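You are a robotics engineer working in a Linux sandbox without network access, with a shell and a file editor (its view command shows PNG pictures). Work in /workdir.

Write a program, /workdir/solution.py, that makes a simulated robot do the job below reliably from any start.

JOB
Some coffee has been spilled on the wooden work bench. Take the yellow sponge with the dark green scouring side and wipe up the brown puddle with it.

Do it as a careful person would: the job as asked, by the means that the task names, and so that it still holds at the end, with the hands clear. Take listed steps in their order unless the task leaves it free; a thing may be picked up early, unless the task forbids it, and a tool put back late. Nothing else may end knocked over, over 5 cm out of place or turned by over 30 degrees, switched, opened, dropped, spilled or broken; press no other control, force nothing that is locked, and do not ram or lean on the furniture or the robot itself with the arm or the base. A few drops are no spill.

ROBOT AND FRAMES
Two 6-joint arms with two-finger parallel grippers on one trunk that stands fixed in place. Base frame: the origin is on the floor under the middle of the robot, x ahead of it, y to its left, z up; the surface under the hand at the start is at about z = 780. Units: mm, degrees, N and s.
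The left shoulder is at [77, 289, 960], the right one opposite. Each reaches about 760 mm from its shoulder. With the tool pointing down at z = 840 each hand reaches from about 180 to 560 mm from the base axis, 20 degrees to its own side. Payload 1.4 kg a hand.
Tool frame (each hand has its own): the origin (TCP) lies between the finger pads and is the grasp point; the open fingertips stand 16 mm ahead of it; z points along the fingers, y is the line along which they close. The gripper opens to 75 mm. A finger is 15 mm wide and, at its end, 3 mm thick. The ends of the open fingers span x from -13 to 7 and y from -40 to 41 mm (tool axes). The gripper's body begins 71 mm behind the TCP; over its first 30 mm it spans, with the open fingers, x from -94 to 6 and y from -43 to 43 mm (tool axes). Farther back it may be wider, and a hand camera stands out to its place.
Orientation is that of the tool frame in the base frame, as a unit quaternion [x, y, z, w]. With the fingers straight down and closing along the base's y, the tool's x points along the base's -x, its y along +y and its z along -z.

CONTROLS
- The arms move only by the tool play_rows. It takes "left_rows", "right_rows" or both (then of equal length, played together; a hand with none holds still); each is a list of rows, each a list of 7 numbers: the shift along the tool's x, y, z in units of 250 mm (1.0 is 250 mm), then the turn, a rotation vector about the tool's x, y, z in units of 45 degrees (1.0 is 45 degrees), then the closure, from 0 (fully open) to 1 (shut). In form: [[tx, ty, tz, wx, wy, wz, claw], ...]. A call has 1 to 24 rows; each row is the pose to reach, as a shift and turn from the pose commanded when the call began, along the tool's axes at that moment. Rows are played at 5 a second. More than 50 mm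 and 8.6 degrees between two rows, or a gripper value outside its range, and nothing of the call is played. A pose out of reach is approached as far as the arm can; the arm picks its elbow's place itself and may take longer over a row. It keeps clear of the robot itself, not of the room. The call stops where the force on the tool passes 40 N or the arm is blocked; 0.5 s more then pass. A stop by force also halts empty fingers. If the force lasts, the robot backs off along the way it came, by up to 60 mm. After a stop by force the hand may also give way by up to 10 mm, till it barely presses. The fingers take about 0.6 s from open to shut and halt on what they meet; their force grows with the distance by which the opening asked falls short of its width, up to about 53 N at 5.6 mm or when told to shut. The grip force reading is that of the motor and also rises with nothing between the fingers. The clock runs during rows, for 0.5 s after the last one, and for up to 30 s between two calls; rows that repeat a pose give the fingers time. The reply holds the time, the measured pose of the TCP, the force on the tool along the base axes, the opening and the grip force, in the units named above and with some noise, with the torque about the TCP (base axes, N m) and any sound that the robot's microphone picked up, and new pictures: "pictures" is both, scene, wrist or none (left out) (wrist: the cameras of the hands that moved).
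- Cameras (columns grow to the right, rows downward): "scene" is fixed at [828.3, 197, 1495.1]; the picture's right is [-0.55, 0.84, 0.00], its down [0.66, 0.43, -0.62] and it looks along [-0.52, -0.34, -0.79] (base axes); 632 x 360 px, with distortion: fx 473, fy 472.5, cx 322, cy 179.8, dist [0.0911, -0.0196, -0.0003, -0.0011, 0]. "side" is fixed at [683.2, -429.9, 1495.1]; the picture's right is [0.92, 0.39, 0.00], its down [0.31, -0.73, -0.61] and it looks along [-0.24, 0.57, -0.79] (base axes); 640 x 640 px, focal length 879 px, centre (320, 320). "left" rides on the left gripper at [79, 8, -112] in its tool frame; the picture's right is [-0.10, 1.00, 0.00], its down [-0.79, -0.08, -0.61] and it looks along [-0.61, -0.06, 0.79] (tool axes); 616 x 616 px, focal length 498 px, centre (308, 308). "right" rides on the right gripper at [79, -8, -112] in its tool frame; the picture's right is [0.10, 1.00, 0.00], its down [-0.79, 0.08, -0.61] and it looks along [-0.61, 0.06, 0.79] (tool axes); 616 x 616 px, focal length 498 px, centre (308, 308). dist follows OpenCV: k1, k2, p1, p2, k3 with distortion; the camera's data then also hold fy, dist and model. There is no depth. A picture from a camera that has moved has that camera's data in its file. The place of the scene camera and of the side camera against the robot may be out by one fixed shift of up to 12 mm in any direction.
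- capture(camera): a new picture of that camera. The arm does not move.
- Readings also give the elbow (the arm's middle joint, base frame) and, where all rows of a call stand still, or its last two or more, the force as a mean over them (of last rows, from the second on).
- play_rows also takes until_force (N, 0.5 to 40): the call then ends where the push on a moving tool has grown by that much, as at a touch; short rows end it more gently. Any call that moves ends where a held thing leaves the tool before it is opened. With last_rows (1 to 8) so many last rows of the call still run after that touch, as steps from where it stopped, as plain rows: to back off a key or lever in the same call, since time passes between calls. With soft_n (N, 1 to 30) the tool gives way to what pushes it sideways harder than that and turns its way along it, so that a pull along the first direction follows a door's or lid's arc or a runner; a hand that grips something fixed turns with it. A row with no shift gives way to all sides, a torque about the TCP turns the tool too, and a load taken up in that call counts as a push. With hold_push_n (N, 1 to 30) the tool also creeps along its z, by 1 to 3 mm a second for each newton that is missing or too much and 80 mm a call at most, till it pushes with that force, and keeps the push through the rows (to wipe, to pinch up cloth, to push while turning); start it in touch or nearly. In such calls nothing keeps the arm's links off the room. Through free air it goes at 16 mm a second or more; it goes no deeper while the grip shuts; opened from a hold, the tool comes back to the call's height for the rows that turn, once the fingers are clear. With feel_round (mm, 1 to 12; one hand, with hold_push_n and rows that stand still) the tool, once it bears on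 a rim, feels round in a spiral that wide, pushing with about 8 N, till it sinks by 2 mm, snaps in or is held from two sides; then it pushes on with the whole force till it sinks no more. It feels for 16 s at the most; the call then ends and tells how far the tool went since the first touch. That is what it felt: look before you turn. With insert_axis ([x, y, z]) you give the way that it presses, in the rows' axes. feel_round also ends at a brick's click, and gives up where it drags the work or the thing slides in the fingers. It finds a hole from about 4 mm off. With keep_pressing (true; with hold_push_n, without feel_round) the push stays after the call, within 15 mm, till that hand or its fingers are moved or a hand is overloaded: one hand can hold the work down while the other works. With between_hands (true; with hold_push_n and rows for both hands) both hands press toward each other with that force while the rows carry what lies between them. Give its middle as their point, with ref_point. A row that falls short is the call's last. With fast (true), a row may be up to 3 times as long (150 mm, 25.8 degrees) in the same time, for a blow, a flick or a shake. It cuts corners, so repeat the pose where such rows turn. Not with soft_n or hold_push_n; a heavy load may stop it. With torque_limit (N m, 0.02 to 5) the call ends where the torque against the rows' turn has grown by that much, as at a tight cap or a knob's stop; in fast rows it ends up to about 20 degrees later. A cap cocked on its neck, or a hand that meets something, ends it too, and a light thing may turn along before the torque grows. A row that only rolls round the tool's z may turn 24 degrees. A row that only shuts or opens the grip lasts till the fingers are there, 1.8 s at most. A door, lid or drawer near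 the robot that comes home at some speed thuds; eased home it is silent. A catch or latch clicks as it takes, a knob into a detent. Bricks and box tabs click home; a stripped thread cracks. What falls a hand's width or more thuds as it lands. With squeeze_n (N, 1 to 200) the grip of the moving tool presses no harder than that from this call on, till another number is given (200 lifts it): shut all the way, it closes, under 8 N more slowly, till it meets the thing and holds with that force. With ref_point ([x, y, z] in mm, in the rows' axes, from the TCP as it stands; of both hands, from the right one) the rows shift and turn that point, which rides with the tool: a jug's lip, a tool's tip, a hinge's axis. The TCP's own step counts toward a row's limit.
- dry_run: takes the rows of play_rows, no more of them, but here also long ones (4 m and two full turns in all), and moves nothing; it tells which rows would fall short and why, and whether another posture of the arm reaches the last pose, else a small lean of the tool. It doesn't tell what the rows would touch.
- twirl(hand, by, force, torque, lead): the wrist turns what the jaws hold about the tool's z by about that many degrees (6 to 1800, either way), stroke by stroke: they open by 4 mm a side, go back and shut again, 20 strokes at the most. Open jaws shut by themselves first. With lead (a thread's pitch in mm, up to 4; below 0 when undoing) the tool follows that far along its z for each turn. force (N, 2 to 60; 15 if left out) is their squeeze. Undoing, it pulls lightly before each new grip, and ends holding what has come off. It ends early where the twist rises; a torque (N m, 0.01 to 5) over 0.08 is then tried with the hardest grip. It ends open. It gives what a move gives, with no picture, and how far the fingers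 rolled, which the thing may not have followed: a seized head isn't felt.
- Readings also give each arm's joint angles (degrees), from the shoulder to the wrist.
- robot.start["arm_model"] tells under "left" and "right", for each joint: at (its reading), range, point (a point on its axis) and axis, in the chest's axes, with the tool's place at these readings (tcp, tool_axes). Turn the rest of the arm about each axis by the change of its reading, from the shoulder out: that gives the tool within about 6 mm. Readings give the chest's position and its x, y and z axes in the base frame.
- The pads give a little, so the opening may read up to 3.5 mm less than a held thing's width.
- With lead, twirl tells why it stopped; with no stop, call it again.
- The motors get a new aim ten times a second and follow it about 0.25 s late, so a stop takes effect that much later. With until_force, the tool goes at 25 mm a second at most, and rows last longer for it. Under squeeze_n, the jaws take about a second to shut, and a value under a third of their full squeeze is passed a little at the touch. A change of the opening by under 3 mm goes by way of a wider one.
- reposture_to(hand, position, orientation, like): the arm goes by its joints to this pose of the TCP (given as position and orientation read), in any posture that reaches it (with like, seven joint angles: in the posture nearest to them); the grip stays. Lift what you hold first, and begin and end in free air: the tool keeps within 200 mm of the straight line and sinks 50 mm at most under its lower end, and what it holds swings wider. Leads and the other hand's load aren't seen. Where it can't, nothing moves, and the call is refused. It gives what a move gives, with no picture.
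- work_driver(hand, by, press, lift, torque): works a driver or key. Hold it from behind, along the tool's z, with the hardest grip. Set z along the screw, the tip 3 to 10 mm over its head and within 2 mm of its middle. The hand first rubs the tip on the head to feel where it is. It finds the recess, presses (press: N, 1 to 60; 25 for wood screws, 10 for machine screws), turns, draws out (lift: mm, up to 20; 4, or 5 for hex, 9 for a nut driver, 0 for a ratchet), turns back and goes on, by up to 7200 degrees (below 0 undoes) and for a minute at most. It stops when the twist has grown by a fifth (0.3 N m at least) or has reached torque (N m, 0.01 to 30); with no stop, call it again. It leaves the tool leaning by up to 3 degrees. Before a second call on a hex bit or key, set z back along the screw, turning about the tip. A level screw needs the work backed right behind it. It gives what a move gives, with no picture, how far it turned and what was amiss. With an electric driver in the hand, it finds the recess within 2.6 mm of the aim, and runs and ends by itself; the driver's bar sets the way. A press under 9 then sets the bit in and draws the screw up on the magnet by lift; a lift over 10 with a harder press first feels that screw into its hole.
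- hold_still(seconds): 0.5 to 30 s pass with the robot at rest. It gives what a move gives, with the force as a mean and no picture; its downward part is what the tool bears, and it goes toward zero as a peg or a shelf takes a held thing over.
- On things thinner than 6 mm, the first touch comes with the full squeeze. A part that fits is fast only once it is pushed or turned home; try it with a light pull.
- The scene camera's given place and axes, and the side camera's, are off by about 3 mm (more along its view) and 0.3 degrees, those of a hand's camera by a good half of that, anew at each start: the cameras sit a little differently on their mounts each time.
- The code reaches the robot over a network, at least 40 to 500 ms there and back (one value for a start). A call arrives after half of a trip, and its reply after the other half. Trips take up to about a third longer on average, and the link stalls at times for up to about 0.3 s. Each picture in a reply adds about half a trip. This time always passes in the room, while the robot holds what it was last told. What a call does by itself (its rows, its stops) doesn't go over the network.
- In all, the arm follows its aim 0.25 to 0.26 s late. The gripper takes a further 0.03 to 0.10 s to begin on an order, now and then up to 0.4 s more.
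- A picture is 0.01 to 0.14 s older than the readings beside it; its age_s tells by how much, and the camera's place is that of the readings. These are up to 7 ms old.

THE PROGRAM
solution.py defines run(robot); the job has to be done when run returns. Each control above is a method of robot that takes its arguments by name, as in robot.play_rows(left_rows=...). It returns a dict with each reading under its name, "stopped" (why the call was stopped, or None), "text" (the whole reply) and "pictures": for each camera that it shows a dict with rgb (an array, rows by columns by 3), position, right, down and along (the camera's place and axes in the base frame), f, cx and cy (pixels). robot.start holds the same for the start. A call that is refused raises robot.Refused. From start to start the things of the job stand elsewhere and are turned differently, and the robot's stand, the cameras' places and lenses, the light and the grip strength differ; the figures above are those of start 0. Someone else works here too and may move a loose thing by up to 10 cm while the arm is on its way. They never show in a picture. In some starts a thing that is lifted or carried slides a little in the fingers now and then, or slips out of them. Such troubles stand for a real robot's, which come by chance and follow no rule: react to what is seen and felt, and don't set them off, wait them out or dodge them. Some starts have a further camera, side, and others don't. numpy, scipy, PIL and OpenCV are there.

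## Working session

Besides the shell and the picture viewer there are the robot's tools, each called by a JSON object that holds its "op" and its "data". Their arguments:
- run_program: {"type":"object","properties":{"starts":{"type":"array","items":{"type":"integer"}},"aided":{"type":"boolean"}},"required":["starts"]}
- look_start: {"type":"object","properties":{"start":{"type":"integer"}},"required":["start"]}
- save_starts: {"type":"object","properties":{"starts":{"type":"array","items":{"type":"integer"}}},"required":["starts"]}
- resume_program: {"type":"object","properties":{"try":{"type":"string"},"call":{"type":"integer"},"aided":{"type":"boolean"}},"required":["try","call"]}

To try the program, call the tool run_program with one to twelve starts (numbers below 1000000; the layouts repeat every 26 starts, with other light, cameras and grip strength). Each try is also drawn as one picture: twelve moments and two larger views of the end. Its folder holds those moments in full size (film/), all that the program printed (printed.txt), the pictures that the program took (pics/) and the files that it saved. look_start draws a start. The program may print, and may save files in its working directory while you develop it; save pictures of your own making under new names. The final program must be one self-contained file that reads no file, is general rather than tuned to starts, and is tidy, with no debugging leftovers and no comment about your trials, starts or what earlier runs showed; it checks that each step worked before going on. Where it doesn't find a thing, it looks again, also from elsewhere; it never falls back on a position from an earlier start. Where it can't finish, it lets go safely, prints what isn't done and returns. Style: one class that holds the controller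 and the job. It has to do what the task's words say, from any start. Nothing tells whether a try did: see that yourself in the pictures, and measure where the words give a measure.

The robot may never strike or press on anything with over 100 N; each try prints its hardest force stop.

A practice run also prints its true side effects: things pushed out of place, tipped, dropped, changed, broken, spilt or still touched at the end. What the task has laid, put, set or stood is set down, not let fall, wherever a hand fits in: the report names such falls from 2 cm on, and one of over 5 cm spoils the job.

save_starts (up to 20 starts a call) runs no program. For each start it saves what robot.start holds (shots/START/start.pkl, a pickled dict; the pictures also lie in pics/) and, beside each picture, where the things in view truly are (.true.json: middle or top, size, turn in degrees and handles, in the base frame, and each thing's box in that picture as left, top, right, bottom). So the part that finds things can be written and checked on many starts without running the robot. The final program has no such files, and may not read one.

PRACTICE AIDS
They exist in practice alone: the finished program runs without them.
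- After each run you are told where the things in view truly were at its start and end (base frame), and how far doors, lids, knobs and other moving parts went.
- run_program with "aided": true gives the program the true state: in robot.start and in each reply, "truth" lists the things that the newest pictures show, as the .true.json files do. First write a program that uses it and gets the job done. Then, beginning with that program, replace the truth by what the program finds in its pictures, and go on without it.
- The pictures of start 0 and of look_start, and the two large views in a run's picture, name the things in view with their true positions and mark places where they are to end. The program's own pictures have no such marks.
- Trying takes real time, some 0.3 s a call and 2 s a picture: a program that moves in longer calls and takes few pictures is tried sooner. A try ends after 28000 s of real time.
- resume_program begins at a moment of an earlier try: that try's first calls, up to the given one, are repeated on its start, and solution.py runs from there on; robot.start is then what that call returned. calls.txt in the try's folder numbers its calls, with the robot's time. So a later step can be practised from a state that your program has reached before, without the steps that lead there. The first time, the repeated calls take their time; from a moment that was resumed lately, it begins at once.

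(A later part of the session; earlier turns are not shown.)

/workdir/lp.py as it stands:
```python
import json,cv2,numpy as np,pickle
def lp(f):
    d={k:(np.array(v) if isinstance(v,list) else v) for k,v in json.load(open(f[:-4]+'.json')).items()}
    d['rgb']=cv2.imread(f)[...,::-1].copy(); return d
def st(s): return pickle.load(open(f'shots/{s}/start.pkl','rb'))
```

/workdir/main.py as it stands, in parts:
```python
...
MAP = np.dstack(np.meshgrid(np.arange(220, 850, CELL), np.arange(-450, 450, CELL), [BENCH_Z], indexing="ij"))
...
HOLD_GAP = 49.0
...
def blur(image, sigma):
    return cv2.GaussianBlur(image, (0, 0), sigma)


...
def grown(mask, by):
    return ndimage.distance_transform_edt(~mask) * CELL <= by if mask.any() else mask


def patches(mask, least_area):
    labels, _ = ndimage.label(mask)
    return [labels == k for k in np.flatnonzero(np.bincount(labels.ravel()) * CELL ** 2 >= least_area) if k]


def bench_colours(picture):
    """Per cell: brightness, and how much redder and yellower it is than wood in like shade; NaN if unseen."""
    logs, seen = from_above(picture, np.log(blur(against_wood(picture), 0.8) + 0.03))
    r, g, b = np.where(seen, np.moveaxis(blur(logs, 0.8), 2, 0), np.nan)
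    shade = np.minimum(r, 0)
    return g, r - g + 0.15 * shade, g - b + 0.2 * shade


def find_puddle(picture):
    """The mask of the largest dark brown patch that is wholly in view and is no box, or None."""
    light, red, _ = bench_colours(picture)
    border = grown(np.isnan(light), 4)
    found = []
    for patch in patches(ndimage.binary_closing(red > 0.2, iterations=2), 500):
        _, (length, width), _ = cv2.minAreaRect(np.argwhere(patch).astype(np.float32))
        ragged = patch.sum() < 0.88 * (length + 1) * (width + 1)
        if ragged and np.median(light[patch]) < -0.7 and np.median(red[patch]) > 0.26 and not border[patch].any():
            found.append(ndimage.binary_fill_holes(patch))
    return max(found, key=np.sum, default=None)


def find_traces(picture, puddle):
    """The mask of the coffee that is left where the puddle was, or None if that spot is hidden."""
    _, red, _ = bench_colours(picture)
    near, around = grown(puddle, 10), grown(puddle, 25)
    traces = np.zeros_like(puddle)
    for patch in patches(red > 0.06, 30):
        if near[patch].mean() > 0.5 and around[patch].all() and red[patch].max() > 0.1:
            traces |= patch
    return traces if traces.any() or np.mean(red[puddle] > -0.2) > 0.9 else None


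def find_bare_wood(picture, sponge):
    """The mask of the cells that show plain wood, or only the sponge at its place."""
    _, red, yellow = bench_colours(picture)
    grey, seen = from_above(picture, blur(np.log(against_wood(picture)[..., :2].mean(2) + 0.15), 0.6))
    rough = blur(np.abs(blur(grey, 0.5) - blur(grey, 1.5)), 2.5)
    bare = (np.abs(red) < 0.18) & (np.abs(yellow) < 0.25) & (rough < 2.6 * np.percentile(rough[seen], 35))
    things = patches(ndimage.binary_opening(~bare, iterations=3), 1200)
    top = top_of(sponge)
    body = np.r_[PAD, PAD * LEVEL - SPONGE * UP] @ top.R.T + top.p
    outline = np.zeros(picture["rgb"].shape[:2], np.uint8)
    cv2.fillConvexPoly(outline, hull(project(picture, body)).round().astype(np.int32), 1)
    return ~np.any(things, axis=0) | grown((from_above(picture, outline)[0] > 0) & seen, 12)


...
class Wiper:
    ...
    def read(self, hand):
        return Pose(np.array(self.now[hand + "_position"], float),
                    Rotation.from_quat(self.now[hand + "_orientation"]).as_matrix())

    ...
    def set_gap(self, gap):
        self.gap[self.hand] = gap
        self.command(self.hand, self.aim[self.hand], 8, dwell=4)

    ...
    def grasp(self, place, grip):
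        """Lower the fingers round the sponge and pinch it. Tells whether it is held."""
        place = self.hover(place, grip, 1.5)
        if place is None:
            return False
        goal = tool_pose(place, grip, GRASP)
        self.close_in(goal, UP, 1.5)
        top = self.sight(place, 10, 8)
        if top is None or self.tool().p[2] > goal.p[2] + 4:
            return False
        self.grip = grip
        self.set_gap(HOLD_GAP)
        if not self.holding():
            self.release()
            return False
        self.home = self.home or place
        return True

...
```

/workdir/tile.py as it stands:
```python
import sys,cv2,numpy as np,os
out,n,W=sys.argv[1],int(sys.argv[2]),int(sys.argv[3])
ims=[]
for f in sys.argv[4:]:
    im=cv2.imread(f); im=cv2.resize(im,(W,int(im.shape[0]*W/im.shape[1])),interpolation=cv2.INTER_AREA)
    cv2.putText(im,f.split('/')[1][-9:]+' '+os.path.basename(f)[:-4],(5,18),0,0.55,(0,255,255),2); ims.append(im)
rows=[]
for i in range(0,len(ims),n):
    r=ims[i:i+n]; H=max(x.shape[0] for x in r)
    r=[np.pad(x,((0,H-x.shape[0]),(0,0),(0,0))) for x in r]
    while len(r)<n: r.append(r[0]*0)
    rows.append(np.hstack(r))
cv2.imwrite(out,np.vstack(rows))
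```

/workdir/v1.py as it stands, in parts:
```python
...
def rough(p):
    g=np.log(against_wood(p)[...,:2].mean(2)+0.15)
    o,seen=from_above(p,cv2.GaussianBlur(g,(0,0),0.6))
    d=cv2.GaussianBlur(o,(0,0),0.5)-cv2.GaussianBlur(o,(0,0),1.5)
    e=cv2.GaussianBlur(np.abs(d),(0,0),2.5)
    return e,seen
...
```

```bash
            if name=='calibrate': extra=f'shift {j.shift[j.hand]} twist {Rotation.from_matrix(j.twist[j.hand]).as_rotvec(degrees=True)}'
            if name=='fit_free' and r is not None: extra=f'tcp in sponge {r.R.T@(j.tool().p-r.p)}'
            if name=='survey': cv2.imwrite(f'clutter{spy.n:03d}.png',(j.clutter[::-1,::-1]*255).astype(np.uint8))
            spy.say(name,'' if name in('calibrate','fit_free','find_traces') else _f(a),'->',_f(r),extra)
            if name in EVENTS: ev.append(f'{name}'+(f'={r}' if r is not None else '')+(a[0][0] if name=='work_with' else ''))
            return r
        if isinstance(owner,dict): owner[name]=g
        else: setattr(owner,name,g)
    EVENTS='work_with look_closely grasp draw_nearer wipe carry_home coffee_left bench_is_clean right_it'.split()
    j=spy.j=Wiper(spy)
    for n in EVENTS+'survey calibrate plan_grip plan_press plan_place plan_strokes hover release'.split():
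        if hasattr(j,n): trace(j,n)
    for n in 'fit_level fit_free find_puddle find_traces'.split(): trace(globals(),n)
    j.run(); print(*ev,'| calls',spy.n,'t',spy.t)
E
cat > build.sh <<'E'
#!/bin/bash
# usage: build.sh [noside]
(cat main.py; echo; echo "NOSIDE=$([ "$1" = noside ] && echo True || echo False)"; cat devtools.py) > solution.py
E
chmod +x build.sh; ./build.sh noside
cat > t1.py <<'E'
from main import *
from lp import *
import glob,time,types
np.set_printoptions(precision=1,suppress=True,linewidth=250)
ims=[]
def draw(im,pl,col):
    c=(np.array([[1,1],[1,-1],[-1,-1],[-1,1]])*SPONGE[:2]/2)@turn('z',pl.yaw)[:2,:2].T+pl.xy
    cv2.polylines(im,[((c-MAP[0,0,:2])/CELL)[:,::-1].round().astype(np.int32)],True,col,1)
for s in range(40):
    d=st(s); j=Wiper(types.SimpleNamespace(start=d)); p=d['pictures']['scene']; t=time.time()
    pud={c:find_puddle(q) for c,q in d['pictures'].items()}; pl={c:fit_level(q,0.8 if c in('scene','side') else 0.5) for c,q in d['pictures'].items()}
    j.puddle=pud['scene']; place=pl['scene']
    bare=find_bare_wood(p,place); j.clutter=blur((~bare|grown(j.puddle,10)).astype(np.float32),3)
    ease = {hand: (np.clip(j.plan_grip(hand, place)[1], 0, 15), j.plan_press(hand, place, place)[1]) for hand in SIDE}
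    j.hand=max(ease,key=ease.get); g,sl=j.plan_grip(j.hand,place)
    im=from_above(p,p['rgb'])[0][...,::-1].copy(); im[...,0]=np.maximum(im[...,0],j.clutter*160); draw(im,place,(0,255,0)); ex=''
    if sl<3:
        goal=j.plan_place(place,Grip(0,36,2),30,True); draw(im,goal,(0,255,255)); ex=(goal.xy-place.xy,goal.yaw-place.yaw,np.array(j.plan_press(j.hand,place,goal)[0]),j.plan_press(j.hand,place,goal)[1].round()); g,_=j.plan_grip(j.hand,goal)
    j.grip=g; cs=j.plan_strokes()
    for c in cs: draw(im,c,(255,255,255))
    print(s,[None if m is None else int(m.sum()*4) for m in pud.values()],[int(v is not None) for v in pl.values()],j.hand,np.array(g),sl.round(),'wipe',round(cs[0].yaw),min(j.slack(j.hand,tool_pose(c,g,WIPE)) for c in cs).round(),*ex,round(time.time()-t,1))
    im=im[::-1,::-1][20:300,110:390].copy(); cv2.putText(im,f'{s}{j.hand[0]}',(5,20),0,0.7,(255,255,255),2); ims.append(im)
ims+=[ims[0]*0]*2
cv2.imwrite('pics/pl_a.png',np.vstack([np.hstack(ims[i:i+7]) for i in range(0,42,7)]))
E
python t1.py
```

```text
0 [4296, 3824, 1888, 4720] [1, 0, 0, 1] left [ 0 42  9] 6.0 wipe -42 78.0 0.4
1 [10412, 5080, 4748, 4628] [1, 0, 1, 1] left [ 0 42  2] 20.0 wipe 3 -403.0 0.3
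2 [4512, 4080, 4216, 8912] [1, 0, 0, 1] right [ 0 36  2] -34.0 wipe 41 75.0 [-75.  15.] 30.0 [37. 42. 14.] 12.0 0.4
3 [4512, 3080, 4352, 4592] [1, 1, 0, 1] right [ 0 42  2] 12.0 wipe 15 42.0 0.4
4 [4508, 3256, 4256, 4600] [1, 1, 0, 1] right [ 0 33  2] -18.0 wipe 57 81.0 [-90. -15.] 0.0 [10.5 45.  22. ] 7.0 0.5
5 [4704, 4776, 884, 4612] [1, 0, 0, 1] right [ 0 39  2] 20.0 wipe 16 75.0 0.4
6 [4356, 4748, 2032, 4548] [1, 0, 1, 1] right [ 0 30  2] 40.0 wipe 21 47.0 0.4
7 [4424, 4104, 2036, 4636] [1, 0, 0, 1] right [ 0 39  2] 23.0 wipe 11 45.0 0.4
8 [6672, 4440, 5228, 4532] [1, 0, 0, 1] left [180  33   2] -26.0 wipe -5 -577.0 [0. 0.] 45.0 [-153.3   39.    14. ] 36.0 0.4
9 [4624, 4560, 4732, 4620] [1, 1, 0, 1] left [ 0 42  2] 26.0 wipe -46 74.0 0.4
10 [4764, 4180, 4876, 4736] [1, 0, 0, 1] left [ 0 42  2] 21.0 wipe -42 65.0 0.4
11 [4472, 4300, 3912, 4752] [1, 1, 0, 1] right [ 0 30  2] 18.0 wipe 17 58.0 0.4
12 [3740, 4404, 3840, 4584] [1, 0, 0, 1] left [ 0 36  2] 19.0 wipe 9 47.0 0.4
13 [4600, 4556, None, 4672] [1, 0, 0, 1] left [ 0 30  2] 49.0 wipe -50 29.0 0.4
14 [4512, 2968, 1012, 4760] [1, 0, 1, 1] right [ 0 36  2] 0.0 wipe 18 76.0 [-60. -30.] 0.0 [-24.3  45.   14. ] 11.0 0.4
15 [4600, 3152, 3444, 4492] [1, 0, 0, 1] right [ 0 36  2] -38.0 wipe 14 81.0 [-135.  120.] 30.0 [31.6 45.  14. ] 10.0 0.4
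16 [4552, 4300, 4508, 4704] [1, 1, 0, 1] right [ 0 33  2] 19.0 wipe 56 80.0 0.5
17 [4552, 4004, 4276, 4540] [1, 0, 1, 1] left [ 0 30  2] 37.0 wipe -66 70.0 0.4
18 [4348, 4344, None, 4340] [1, 0, 0, 1] right [ 0 30  2] 25.0 wipe 45 39.0 0.4
19 [4696, 3556, 4756, 4444] [1, 1, 0, 1] right [ 0 36  2] -144.0 wipe 45 77.0 [-90.  30.] 75.0 [62.4 45.  22. ] 10.0 0.4
20 [4168, 4500, 3456, 4176] [1, 0, 0, 1] right [ 0 39  2] 26.0 wipe 16 77.0 0.4
21 [4648, 3268, 4176, 4480] [1, 0, 0, 1] left [ 0 36  2] 24.0 wipe -45 61.0 0.4
22 [4564, 4480, 1608, 4756] [1, 0, 1, 1] right [ 0 30  2] 20.0 wipe 11 49.0 0.3
23 [4396, 4224, 2708, 4792] [1, 1, 0, 1] left [180  33   2] -55.0 wipe -101 -75.0 [-30.  15.] 45.0 [-143.5   39.    14. ] 16.0 0.4
24 [4316, 3380, 3892, 4512] [1, 1, 0, 1] right [ 0 36  2] -136.0 wipe 15 47.0 [-75.   0.] 60.0 [73.6 42.  14. ] 11.0 0.4
25 [4528, 4228, None, 4728] [1, 0, 0, 1] right [ 0 36  2] 21.0 wipe 15 81.0 0.3
26 [4404, 2780, 2784, 4688] [1, 0, 0, 1] left [ 0 42  9] 9.0 wipe -42 76.0 0.4
27 [4520, 5132, None, 4440] [1, 0, 0, 1] left [ 0 42  2] 23.0 wipe -64 65.0 0.3
28 [4172, 9420, 3648, 4504] [1, 0, 0, 1] right [ 0 36  2] -33.0 wipe 41 72.0 [-75.  30.] 45.0 [29.8 42.  14. ] 11.0 0.4
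29 [4396, 3836, 4336, 4508] [1, 1, 0, 1] right [ 0 42  9] 10.0 wipe 57 71.0 0.4
30 [4556, 4688, 2480, 4468] [1, 1, 1, 1] right [ 0 36  2] -20.0 wipe 17 43.0 [-90. -15.] 0.0 [11. 45. 22.] 5.0 0.4
31 [4360, 1908, None, 4660] [1, 0, 0, 1] right [ 0 39  2] 24.0 wipe 6 78.0 0.3
32 [4592, 4580, None, 4464] [1, 0, 0, 1] right [ 0 30  2] 40.0 wipe 21 27.0 0.4
33 [4540, 4620, 3888, 4592] [1, 0, 0, 1] right [ 0 39  2] 23.0 wipe 40 62.0 0.4
34 [4344, 4744, 5224, 6076] [1, 0, 0, 1] left [180  33   2] -10.0 wipe -106 -16.0 [-15.   0.] 15.0 [-153.7   39.    14. ] 52.0 0.4
35 [4248, 3484, 4764, 4384] [1, 0, 1, 1] left [ 0 39  2] 26.0 wipe -46 67.0 0.4
36 [4512, 4052, None, 4576] [1, 0, 0, 1] left [ 0 42  2] 23.0 wipe -70 79.0 0.3
37 [4496, 4020, 3768, 4808] [1, 0, 0, 1] right [ 0 30  2] 28.0 wipe 45 77.0 0.4
38 [4460, 4264, 3980, 4604] [1, 0, 0, 1] right [ 0 42  2] 27.0 wipe 50 73.0 0.4
39 [4592, 4600, 4464, 4736] [1, 0, 1, 1] left [ 0 30  2] 49.0 wipe -71 71.0 0.4
```

View /workdir/pics/pl_a.png

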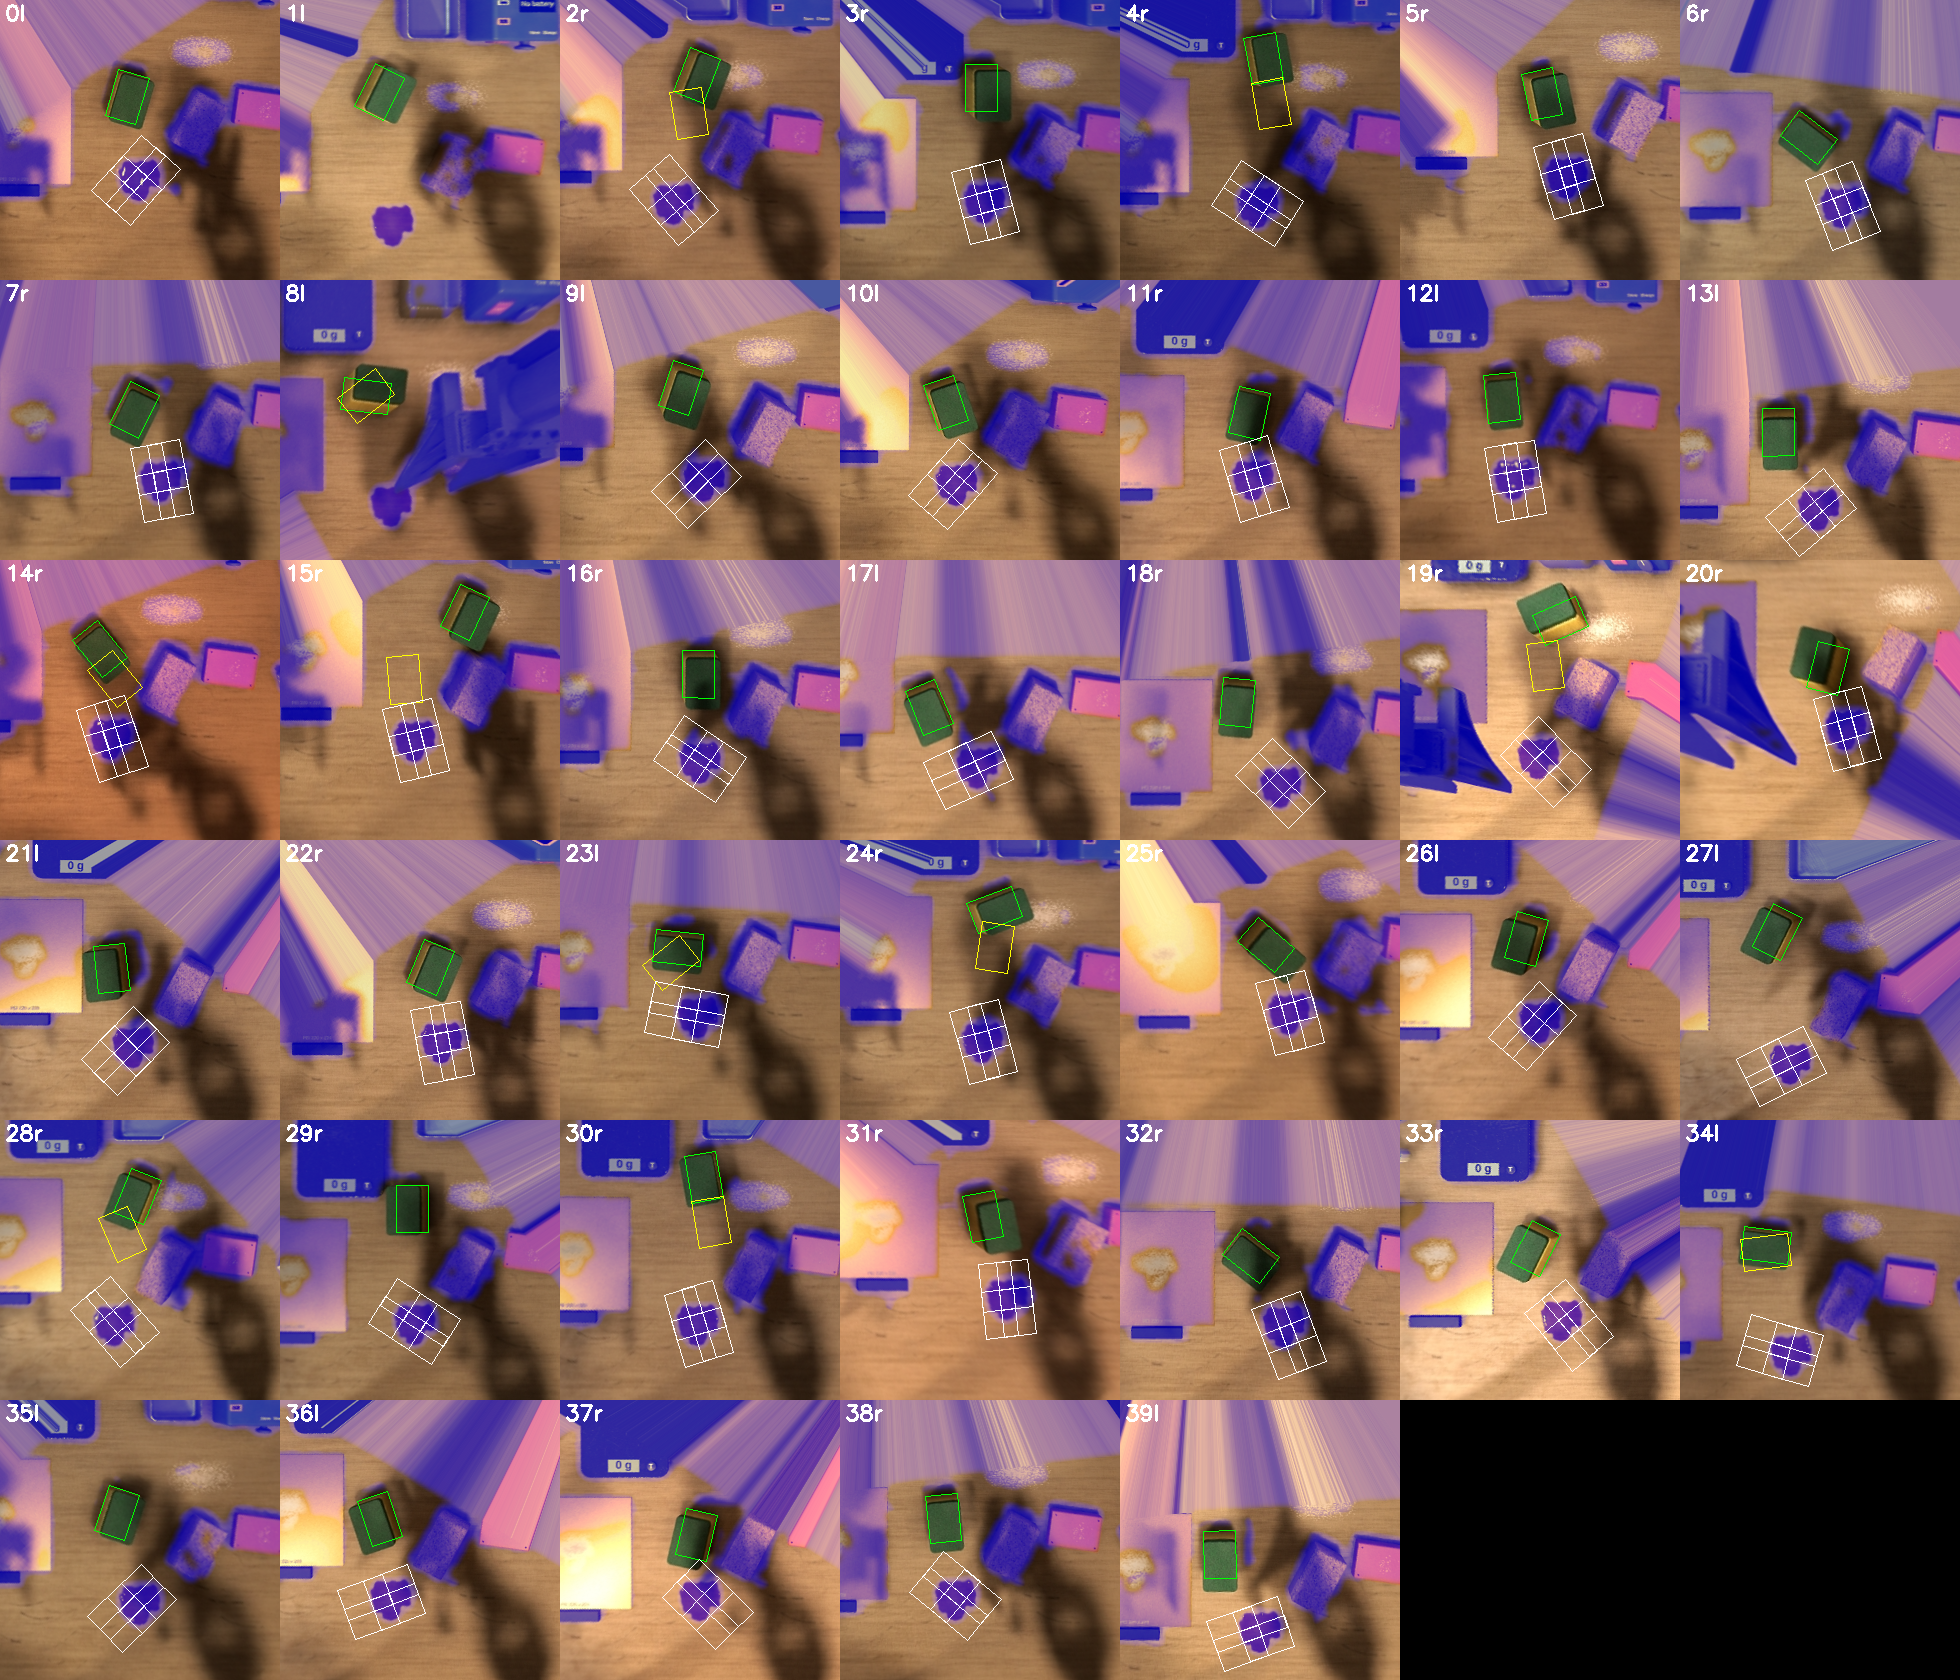

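```bash
cd /workdir && cat > t2.py <<'E'
from main import *
from lp import *
np.set_printoptions(precision=2,suppress=True,linewidth=250)
good=[]
for s in range(40):
    d=st(s)
    for c,p in d['pictures'].items():
        light,red,yel=bench_colours(p); border=grown(np.isnan(light),4)
        for patch in patches(ndimage.binary_closing(red > 0.2, iterations=2), 500):
            _, (l, w), _ = cv2.minAreaRect(np.argwhere(patch).astype(np.float32)); xy=MAP[patch].mean(0)[:2]
            ring=grown(patch,16)&~grown(patch,6); woody=np.mean((np.abs(red[ring])<0.15)&(np.abs(yel[ring])<0.25))
            v=np.array([patch.sum()*4,patch.sum()/((l+1)*(w+1)),np.median(light[patch]),np.median(red[patch]),np.median(yel[patch]),woody])
            if 300<xy[0]<520 and -150<xy[1]<60: good.append(v)
            elif v[2]<-0.55 and not border[patch].any(): print(s,c,xy,v)
print(np.nanpercentile(good,[0,5,25,50,95,100],axis=0))
E
python t2.py; python tile.py pics/t3.png 2 632 shots/1/pics/000_scene.png shots/8/pics/000_scene.png
```

```text
0 right [ 544.15 -171.57] [1096.      0.64   -1.87    0.24    0.24    0.9 ]
0 side [ 538.46 -170.34] [580.     0.58  -2.04   0.25   0.18   0.98]
1 scene [ 727.37 -409.37] [10412.       0.74    -1.34     0.55     0.72     0.1 ]
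2 right [ 520.58 -112.24] [920.     0.64  -1.87   0.25   0.25   0.95]
2 side [ 768.9  -416.36] [8912.      0.79   -1.24    0.54    0.73    0.25]
4 scene [ 764.1  -433.31] [3112.      0.69   -1.62    0.62    0.75    0.04]
5 right [ 650.61 -264.28] [576.     0.59  -0.63   0.35   0.22   0.44]
8 scene [ 757.37 -404.67] [6672.      0.71   -1.31    0.53    0.5     0.43]
12 scene [ 798.5  -382.71] [2168.      0.47   -1.64    0.51    0.33    0.06]
15 scene [ 803.39 -430.08] [3028.      0.76   -1.35    0.55    0.94    0.  ]
15 right [ 595.25 -189.77] [1272.      0.56   -1.76    0.22    0.36    0.77]
22 right [ 494.07 -217.67] [712.     0.55  -2.05   0.24   0.23   0.84]
24 scene [ 768.82 -437.43] [1884.      0.7    -1.66    0.51    0.56    0.06]
25 right [ 538.4  -220.84] [656.     0.59  -1.85   0.22   0.36   0.89]
28 scene [ 540.23 -229.24] [8408.      0.94   -1.06    0.47    0.38    0.93]
28 right [ 543.17 -123.42] [1708.      0.62   -2.      0.29    0.27    0.9 ]
28 right [ 566.96 -220.03] [9420.      0.85   -0.95    0.48    0.36    0.98]
28 side [ 537.69 -247.11] [8596.      0.9    -1.08    0.56    0.64    1.  ]
30 right [ 509.05 -179.31] [692.     0.65  -2.11   0.24   0.18   0.9 ]
33 right [ 503.09 -229.01] [544.     0.61  -1.9    0.23   0.31   0.88]
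34 side [ 712.35 -399.08] [6076.      0.52   -1.41    0.6     0.81    0.  ]
35 scene [ 766.44 -433.85] [2980.      0.67   -1.68    0.56    0.53    0.07]
37 right [ 494.16 -179.39] [508.     0.67  -1.88   0.25   0.35   0.86]
38 right [ 535.78 -117.67] [1508.      0.65   -1.96    0.26    0.28    0.93]
[[ 564.      0.42   -2.13    0.21   -0.37    0.58]
 [ 947.6     0.58   -1.83    0.29    0.21    0.62]
 [3902.      0.71   -1.33    0.4     0.89    0.82]
 [4440.      0.73   -1.16    0.43    1.1     0.99]
 [4764.      0.75   -0.97    0.47    1.34    1.  ]
 [5228.      0.8    -0.86    0.49    1.39    1.  ]]
```

```bash
cd /workdir && python - <<'E'
s=open('main.py').read()
a=s.index('def find_puddle'); b=s.index('def find_traces')
s=s[:a]+'''def wood_coloured(red, yellow):
    return (np.abs(red) < 0.17) & (np.abs(yellow) < 0.25)


def find_puddle(picture):
    """The mask of the brownest patch that is dark, ragged, wholly in view and ringed by wood, or None."""
    light, red, yellow = bench_colours(picture)
    border, wood = grown(np.isnan(light), 4), wood_coloured(red, yellow)
    found = []
    for patch in patches(ndimage.binary_closing(red > 0.2, iterations=2), 1800):
        _, (length, width), _ = cv2.minAreaRect(np.argwhere(patch).astype(np.float32))
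        ragged = patch.sum() < 0.84 * (length + 1) * (width + 1)
        on_wood = wood[grown(patch, 16) & ~grown(patch, 6)].mean() > 0.65 and not border[patch].any()
        if ragged and on_wood and np.median(light[patch]) < -0.65 and np.median(red[patch]) > 0.26:
            found.append(ndimage.binary_fill_holes(patch))
    return max(found, key=lambda patch: np.median(red[patch] + 0.3 * yellow[patch]), default=None)


'''+s[b:]
s=s.replace('''    bare = (np.abs(red) < 0.18) & (np.abs(yellow) < 0.25) & (rough < 2.6 * np.percentile(rough[seen], 35))
    things = patches(ndimage.binary_opening(~bare, iterations=3), 1200)
''','''    wood = wood_coloured(red, yellow)
    bare = wood & (rough < 2.5 * np.percentile(rough[wood], 35))
    things = patches(blur(bare.astype(np.float32), 2.5) < 0.5, 1200)
''')
s=s.replace('''        self.grip = grip
        self.set_gap(HOLD_GAP)''','''        self.grip = grip._replace(turn=0)
        self.set_gap(HOLD_GAP)''')
open('main.py','w').write(s)
E
python t1.py | cut -c1-40 | paste - - -; ./build.sh noside
```

```text
0 [4296, 3824, None, 4720] [1, 0, 0, 1] 	1 [4556, 5080, 4748, 4628] [1, 0, 1, 1] 	2 [4512, 4080, 4216, 4476] [1, 0, 0, 1] 
3 [4512, 3080, 4352, 4592] [1, 1, 0, 1] 	4 [4508, 3256, 4256, 4600] [1, 1, 0, 1] 	5 [4704, 4776, None, 4612] [1, 0, 0, 1] 
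6 [4356, 4748, None, 4548] [1, 0, 1, 1] 	7 [4424, 4104, 2036, 4636] [1, 0, 0, 1] 	8 [4380, 4440, 5228, 4532] [1, 0, 0, 1] 
9 [4624, 4560, 4732, 4620] [1, 1, 0, 1] 	10 [4764, 4180, 4876, 4736] [1, 0, 0, 1]	11 [4472, 4300, 3912, 4752] [1, 1, 0, 1]
12 [3740, 4404, 3840, 4584] [1, 0, 0, 1]	13 [4600, 4556, None, 4672] [1, 0, 0, 1]	14 [4512, None, None, 4760] [1, 0, 1, 1]
15 [4600, None, None, 4492] [1, 0, 0, 1]	16 [4552, 4300, 4508, 4704] [1, 1, 0, 1]	17 [4552, 4004, 4276, 4540] [1, 0, 1, 1]
18 [4348, 4344, None, 4340] [1, 0, 0, 1]	19 [4696, 3556, 4756, 4444] [1, 1, 0, 1]	20 [4168, 4500, 3456, 4176] [1, 0, 0, 1]
21 [4648, 3268, 4176, 4480] [1, 0, 0, 1]	22 [4564, 4480, None, 4756] [1, 0, 1, 1]	23 [4396, 4224, 2708, 4792] [1, 1, 0, 1]
24 [4316, 3380, 3892, 4512] [1, 1, 0, 1]	25 [4528, 4228, None, 4728] [1, 0, 0, 1]	26 [4404, 2780, None, 4688] [1, 0, 0, 1]
27 [4520, 5132, None, 4440] [1, 0, 0, 1]	28 [4172, None, 3648, 4504] [1, 0, 0, 1]	29 [4396, 3836, 4336, 4508] [1, 1, 0, 1]
30 [4556, 4688, 2480, 4468] [1, 1, 1, 1]	31 [4360, 1908, None, 4660] [1, 0, 0, 1]	32 [4592, 4580, None, 4464] [1, 0, 0, 1]
33 [4540, 4620, 3888, 4592] [1, 0, 0, 1]	34 [4344, 4744, 5224, 4644] [1, 0, 0, 1]	35 [4248, 3484, 4764, 4384] [1, 0, 1, 1]
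36 [4512, 4052, None, 4576] [1, 0, 0, 1]	37 [4496, 4020, 3768, 4808] [1, 0, 0, 1]	38 [4460, 4264, 3980, 4604] [1, 0, 0, 1]
39 [4592, 4600, 4464, 4736] [1, 0, 1, 1]		
```

{"op": "run_program", "data": {"starts": [16,13,19,0], "aided": true}}

```text
start 16: the program ran to its end; ended at 123 s after 85 calls; force stops 0; side effects: none; picture: runs/008_start16/film.png
truly, at the start (base frame, mm): sponge middle [579.0, -45.0, 796.0]; build plate middle [531.0, 200.0, 783.0], turned -90.0 degrees; sanding block middle [525.0, -155.0, 795.0], turned -28.0 degrees; printed cover middle [550.0, -280.0, 787.0], turned -98.0 degrees; resin gimbal plate middle [427.0, 420.0, 790.0], turned -70.0 degrees; printed bracket middle [525.0, -405.0, 793.0], turned -75.0 degrees; box of nitrile gloves middle [557.0, 430.0, 813.0], turned -90.0 degrees; bench scale tare button middle [721.0, 35.0, 799.0], slid to -0.0 (shut 0.0, open 2.0)
truly, at the end (base frame, mm): sponge middle [577.0, -42.0, 796.0]; build plate middle [531.0, 200.0, 783.0], turned -90.0 degrees; sanding block middle [525.0, -155.0, 795.0], turned -28.0 degrees; resin gimbal plate middle [427.0, 420.0, 790.0], turned -70.0 degrees; printed cover middle [550.0, -280.0, 787.0], turned -98.0 degrees; printed bracket middle [525.0, -405.0, 793.0], turned -75.0 degrees; box of nitrile gloves middle [557.0, 430.0, 813.0], turned -90.0 degrees
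truly, parts that move: bench scale tare button slides from 0 (shut) to 2 (open) mm: -0 at the start, -0 to -0 on the way, -0 at the end; charger start button slides from 0 (shut) to 2 (open) mm: -0 at the start, -0 to -0 on the way, -0 at the end; charger mode dial turns from 0 (shut) to 180 (open) degrees: 0 at the start, 0 to 0 on the way, 0 at the end
The coffee is wiped up and the sponge lies on the bench again.
work_withr look_closely=True grasp=True wipe=True carry_home=True coffee_left coffee_left=False bench_is_clean=True | calls 85 t 122.8

start 13: the program ran to its end; ended at 139 s after 90 calls; force stops 0; side effects: none; picture: runs/008_start13/film.png
truly, at the start (base frame, mm): sponge middle [507.0, 32.0, 796.0]; sanding block middle [475.0, -155.0, 795.0], turned -28.0 degrees; build plate middle [466.0, 200.0, 783.0], turned -90.0 degrees; printed cover middle [500.0, -280.0, 787.0], turned -98.0 degrees; resin gimbal plate middle [362.0, 420.0, 790.0], turned -70.0 degrees; printed bracket middle [475.0, -405.0, 793.0], turned -75.0 degrees; box of nitrile gloves middle [492.0, 430.0, 813.0], turned -90.0 degrees; bench scale tare button middle [656.0, 35.0, 799.0], slid to -0.0 (shut 0.0, open 2.0); glue stick middle [682.0, 265.0, 828.0], turned -90.0 degrees
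truly, at the end (base frame, mm): sponge middle [505.0, 29.0, 796.0]; sanding block middle [475.0, -155.0, 795.0], turned -28.0 degrees; build plate middle [466.0, 200.0, 783.0], turned -90.0 degrees; printed cover middle [500.0, -280.0, 787.0], turned -98.0 degrees; resin gimbal plate middle [362.0, 420.0, 790.0], turned -70.0 degrees; printed bracket middle [475.0, -405.0, 793.0], turned -75.0 degrees; box of nitrile gloves middle [492.0, 430.0, 813.0], turned -90.0 degrees; bench scale tare button middle [656.0, 35.0, 799.0], slid to -0.0 (shut 0.0, open 2.0); glue stick middle [682.0, 265.0, 828.0], turned -90.0 degrees
truly, parts that move: bench scale tare button slides from 0 (shut) to 2 (open) mm: -0 at the start, -0 to -0 on the way, -0 at the end; charger start button slides from 0 (shut) to 2 (open) mm: -0 at the start, -0 to -0 on the way, -0 at the end; charger mode dial turns from 0 (shut) to 180 (open) degrees: 0 at the start, 0 to 0 on the way, 0 at the end
The coffee is wiped up and the sponge lies on the bench again.
work_withl look_closely=True grasp=True wipe=True carry_home=True coffee_left coffee_left=False bench_is_clean=True | calls 90 t 138.9

start 19: the program ran to its end; ended at 181 s after 133 calls; force stops 0; side effects: none; picture: runs/008_start19/film.png
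truly, at the start (base frame, mm): sponge middle [675.0, -92.0, 796.0]; sanding block middle [525.0, -155.0, 795.0], turned -28.0 degrees; build plate middle [574.0, 165.0, 783.0], turned -90.0 degrees; printed cover middle [550.0, -280.0, 787.0], turned -98.0 degrees; printed bracket middle [525.0, -405.0, 793.0], turned -75.0 degrees; box of nitrile gloves middle [600.0, 395.0, 813.0], turned -90.0 degrees
truly, at the end (base frame, mm): sponge middle [603.0, -57.0, 796.0]; sanding block middle [525.0, -155.0, 795.0], turned -28.0 degrees; build plate middle [574.0, 165.0, 783.0], turned -90.0 degrees; printed cover middle [550.0, -280.0, 787.0], turned -98.0 degrees; printed bracket middle [525.0, -405.0, 793.0], turned -75.0 degrees; box of nitrile gloves middle [600.0, 395.0, 813.0], turned -90.0 degrees
truly, parts that move: charger start button slides from 0 (shut) to 2 (open) mm: -0 at the start, -0 to -0 on the way, -0 at the end; bench scale tare button slides from 0 (shut) to 2 (open) mm: -0 at the start, -0 to -0 on the way, -0 at the end; charger mode dial turns from 0 (shut) to 180 (open) degrees: 0 at the start, 0 to 0 on the way, 0 at the end
The coffee is wiped up and the sponge lies on the bench again.
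work_withr look_closely=True draw_nearer work_withr look_closely=True draw_nearer work_withr look_closely=True grasp=True wipe=True carry_home=True coffee_left=False coffee_left=False bench_is_clean=True | calls 133 t 180.8

start 0: the program ran to its end; ended at 113 s after 81 calls; force stops 0; side effects: none; picture: runs/008_start0/film.png
truly, at the start (base frame, mm): sponge middle [620.0, -22.0, 796.0]; sanding block middle [575.0, -155.0, 795.0], turned -28.0 degrees; build plate middle [547.0, 200.0, 783.0], turned -90.0 degrees; printed cover middle [600.0, -280.0, 787.0], turned -98.0 degrees; printed bracket middle [575.0, -405.0, 793.0], turned -75.0 degrees; resin gimbal plate middle [443.0, 420.0, 790.0], turned -70.0 degrees; box of nitrile gloves middle [573.0, 430.0, 813.0], turned -90.0 degrees; printed bracket middle [660.0, -450.0, 793.0], turned -35.0 degrees
truly, at the end (base frame, mm): sponge middle [615.0, -27.0, 796.0]; sanding block middle [575.0, -155.0, 795.0], turned -28.0 degrees; build plate middle [547.0, 200.0, 783.0], turned -90.0 degrees; printed cover middle [600.0, -280.0, 787.0], turned -98.0 degrees; printed bracket middle [575.0, -405.0, 793.0], turned -75.0 degrees; resin gimbal plate middle [443.0, 420.0, 790.0], turned -70.0 degrees; box of nitrile gloves middle [573.0, 430.0, 813.0], turned -90.0 degrees; printed bracket middle [660.0, -450.0, 793.0], turned -35.0 degrees
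truly, parts that move: bench scale tare button slides from 0 (shut) to 2 (open) mm: -0 at the start, -0 to -0 on the way, -0 at the end; charger start button slides from 0 (shut) to 2 (open) mm: -0 at the start, -0 to -0 on the way, -0 at the end; charger mode dial turns from 0 (shut) to 180 (open) degrees: 0 at the start, 0 to 0 on the way, 0 at the end
The coffee is wiped up and the sponge lies on the bench again.
work_withl look_closely=True grasp=True wipe=True carry_home=True coffee_left coffee_left=False bench_is_clean=True | calls 81 t 112.3
```

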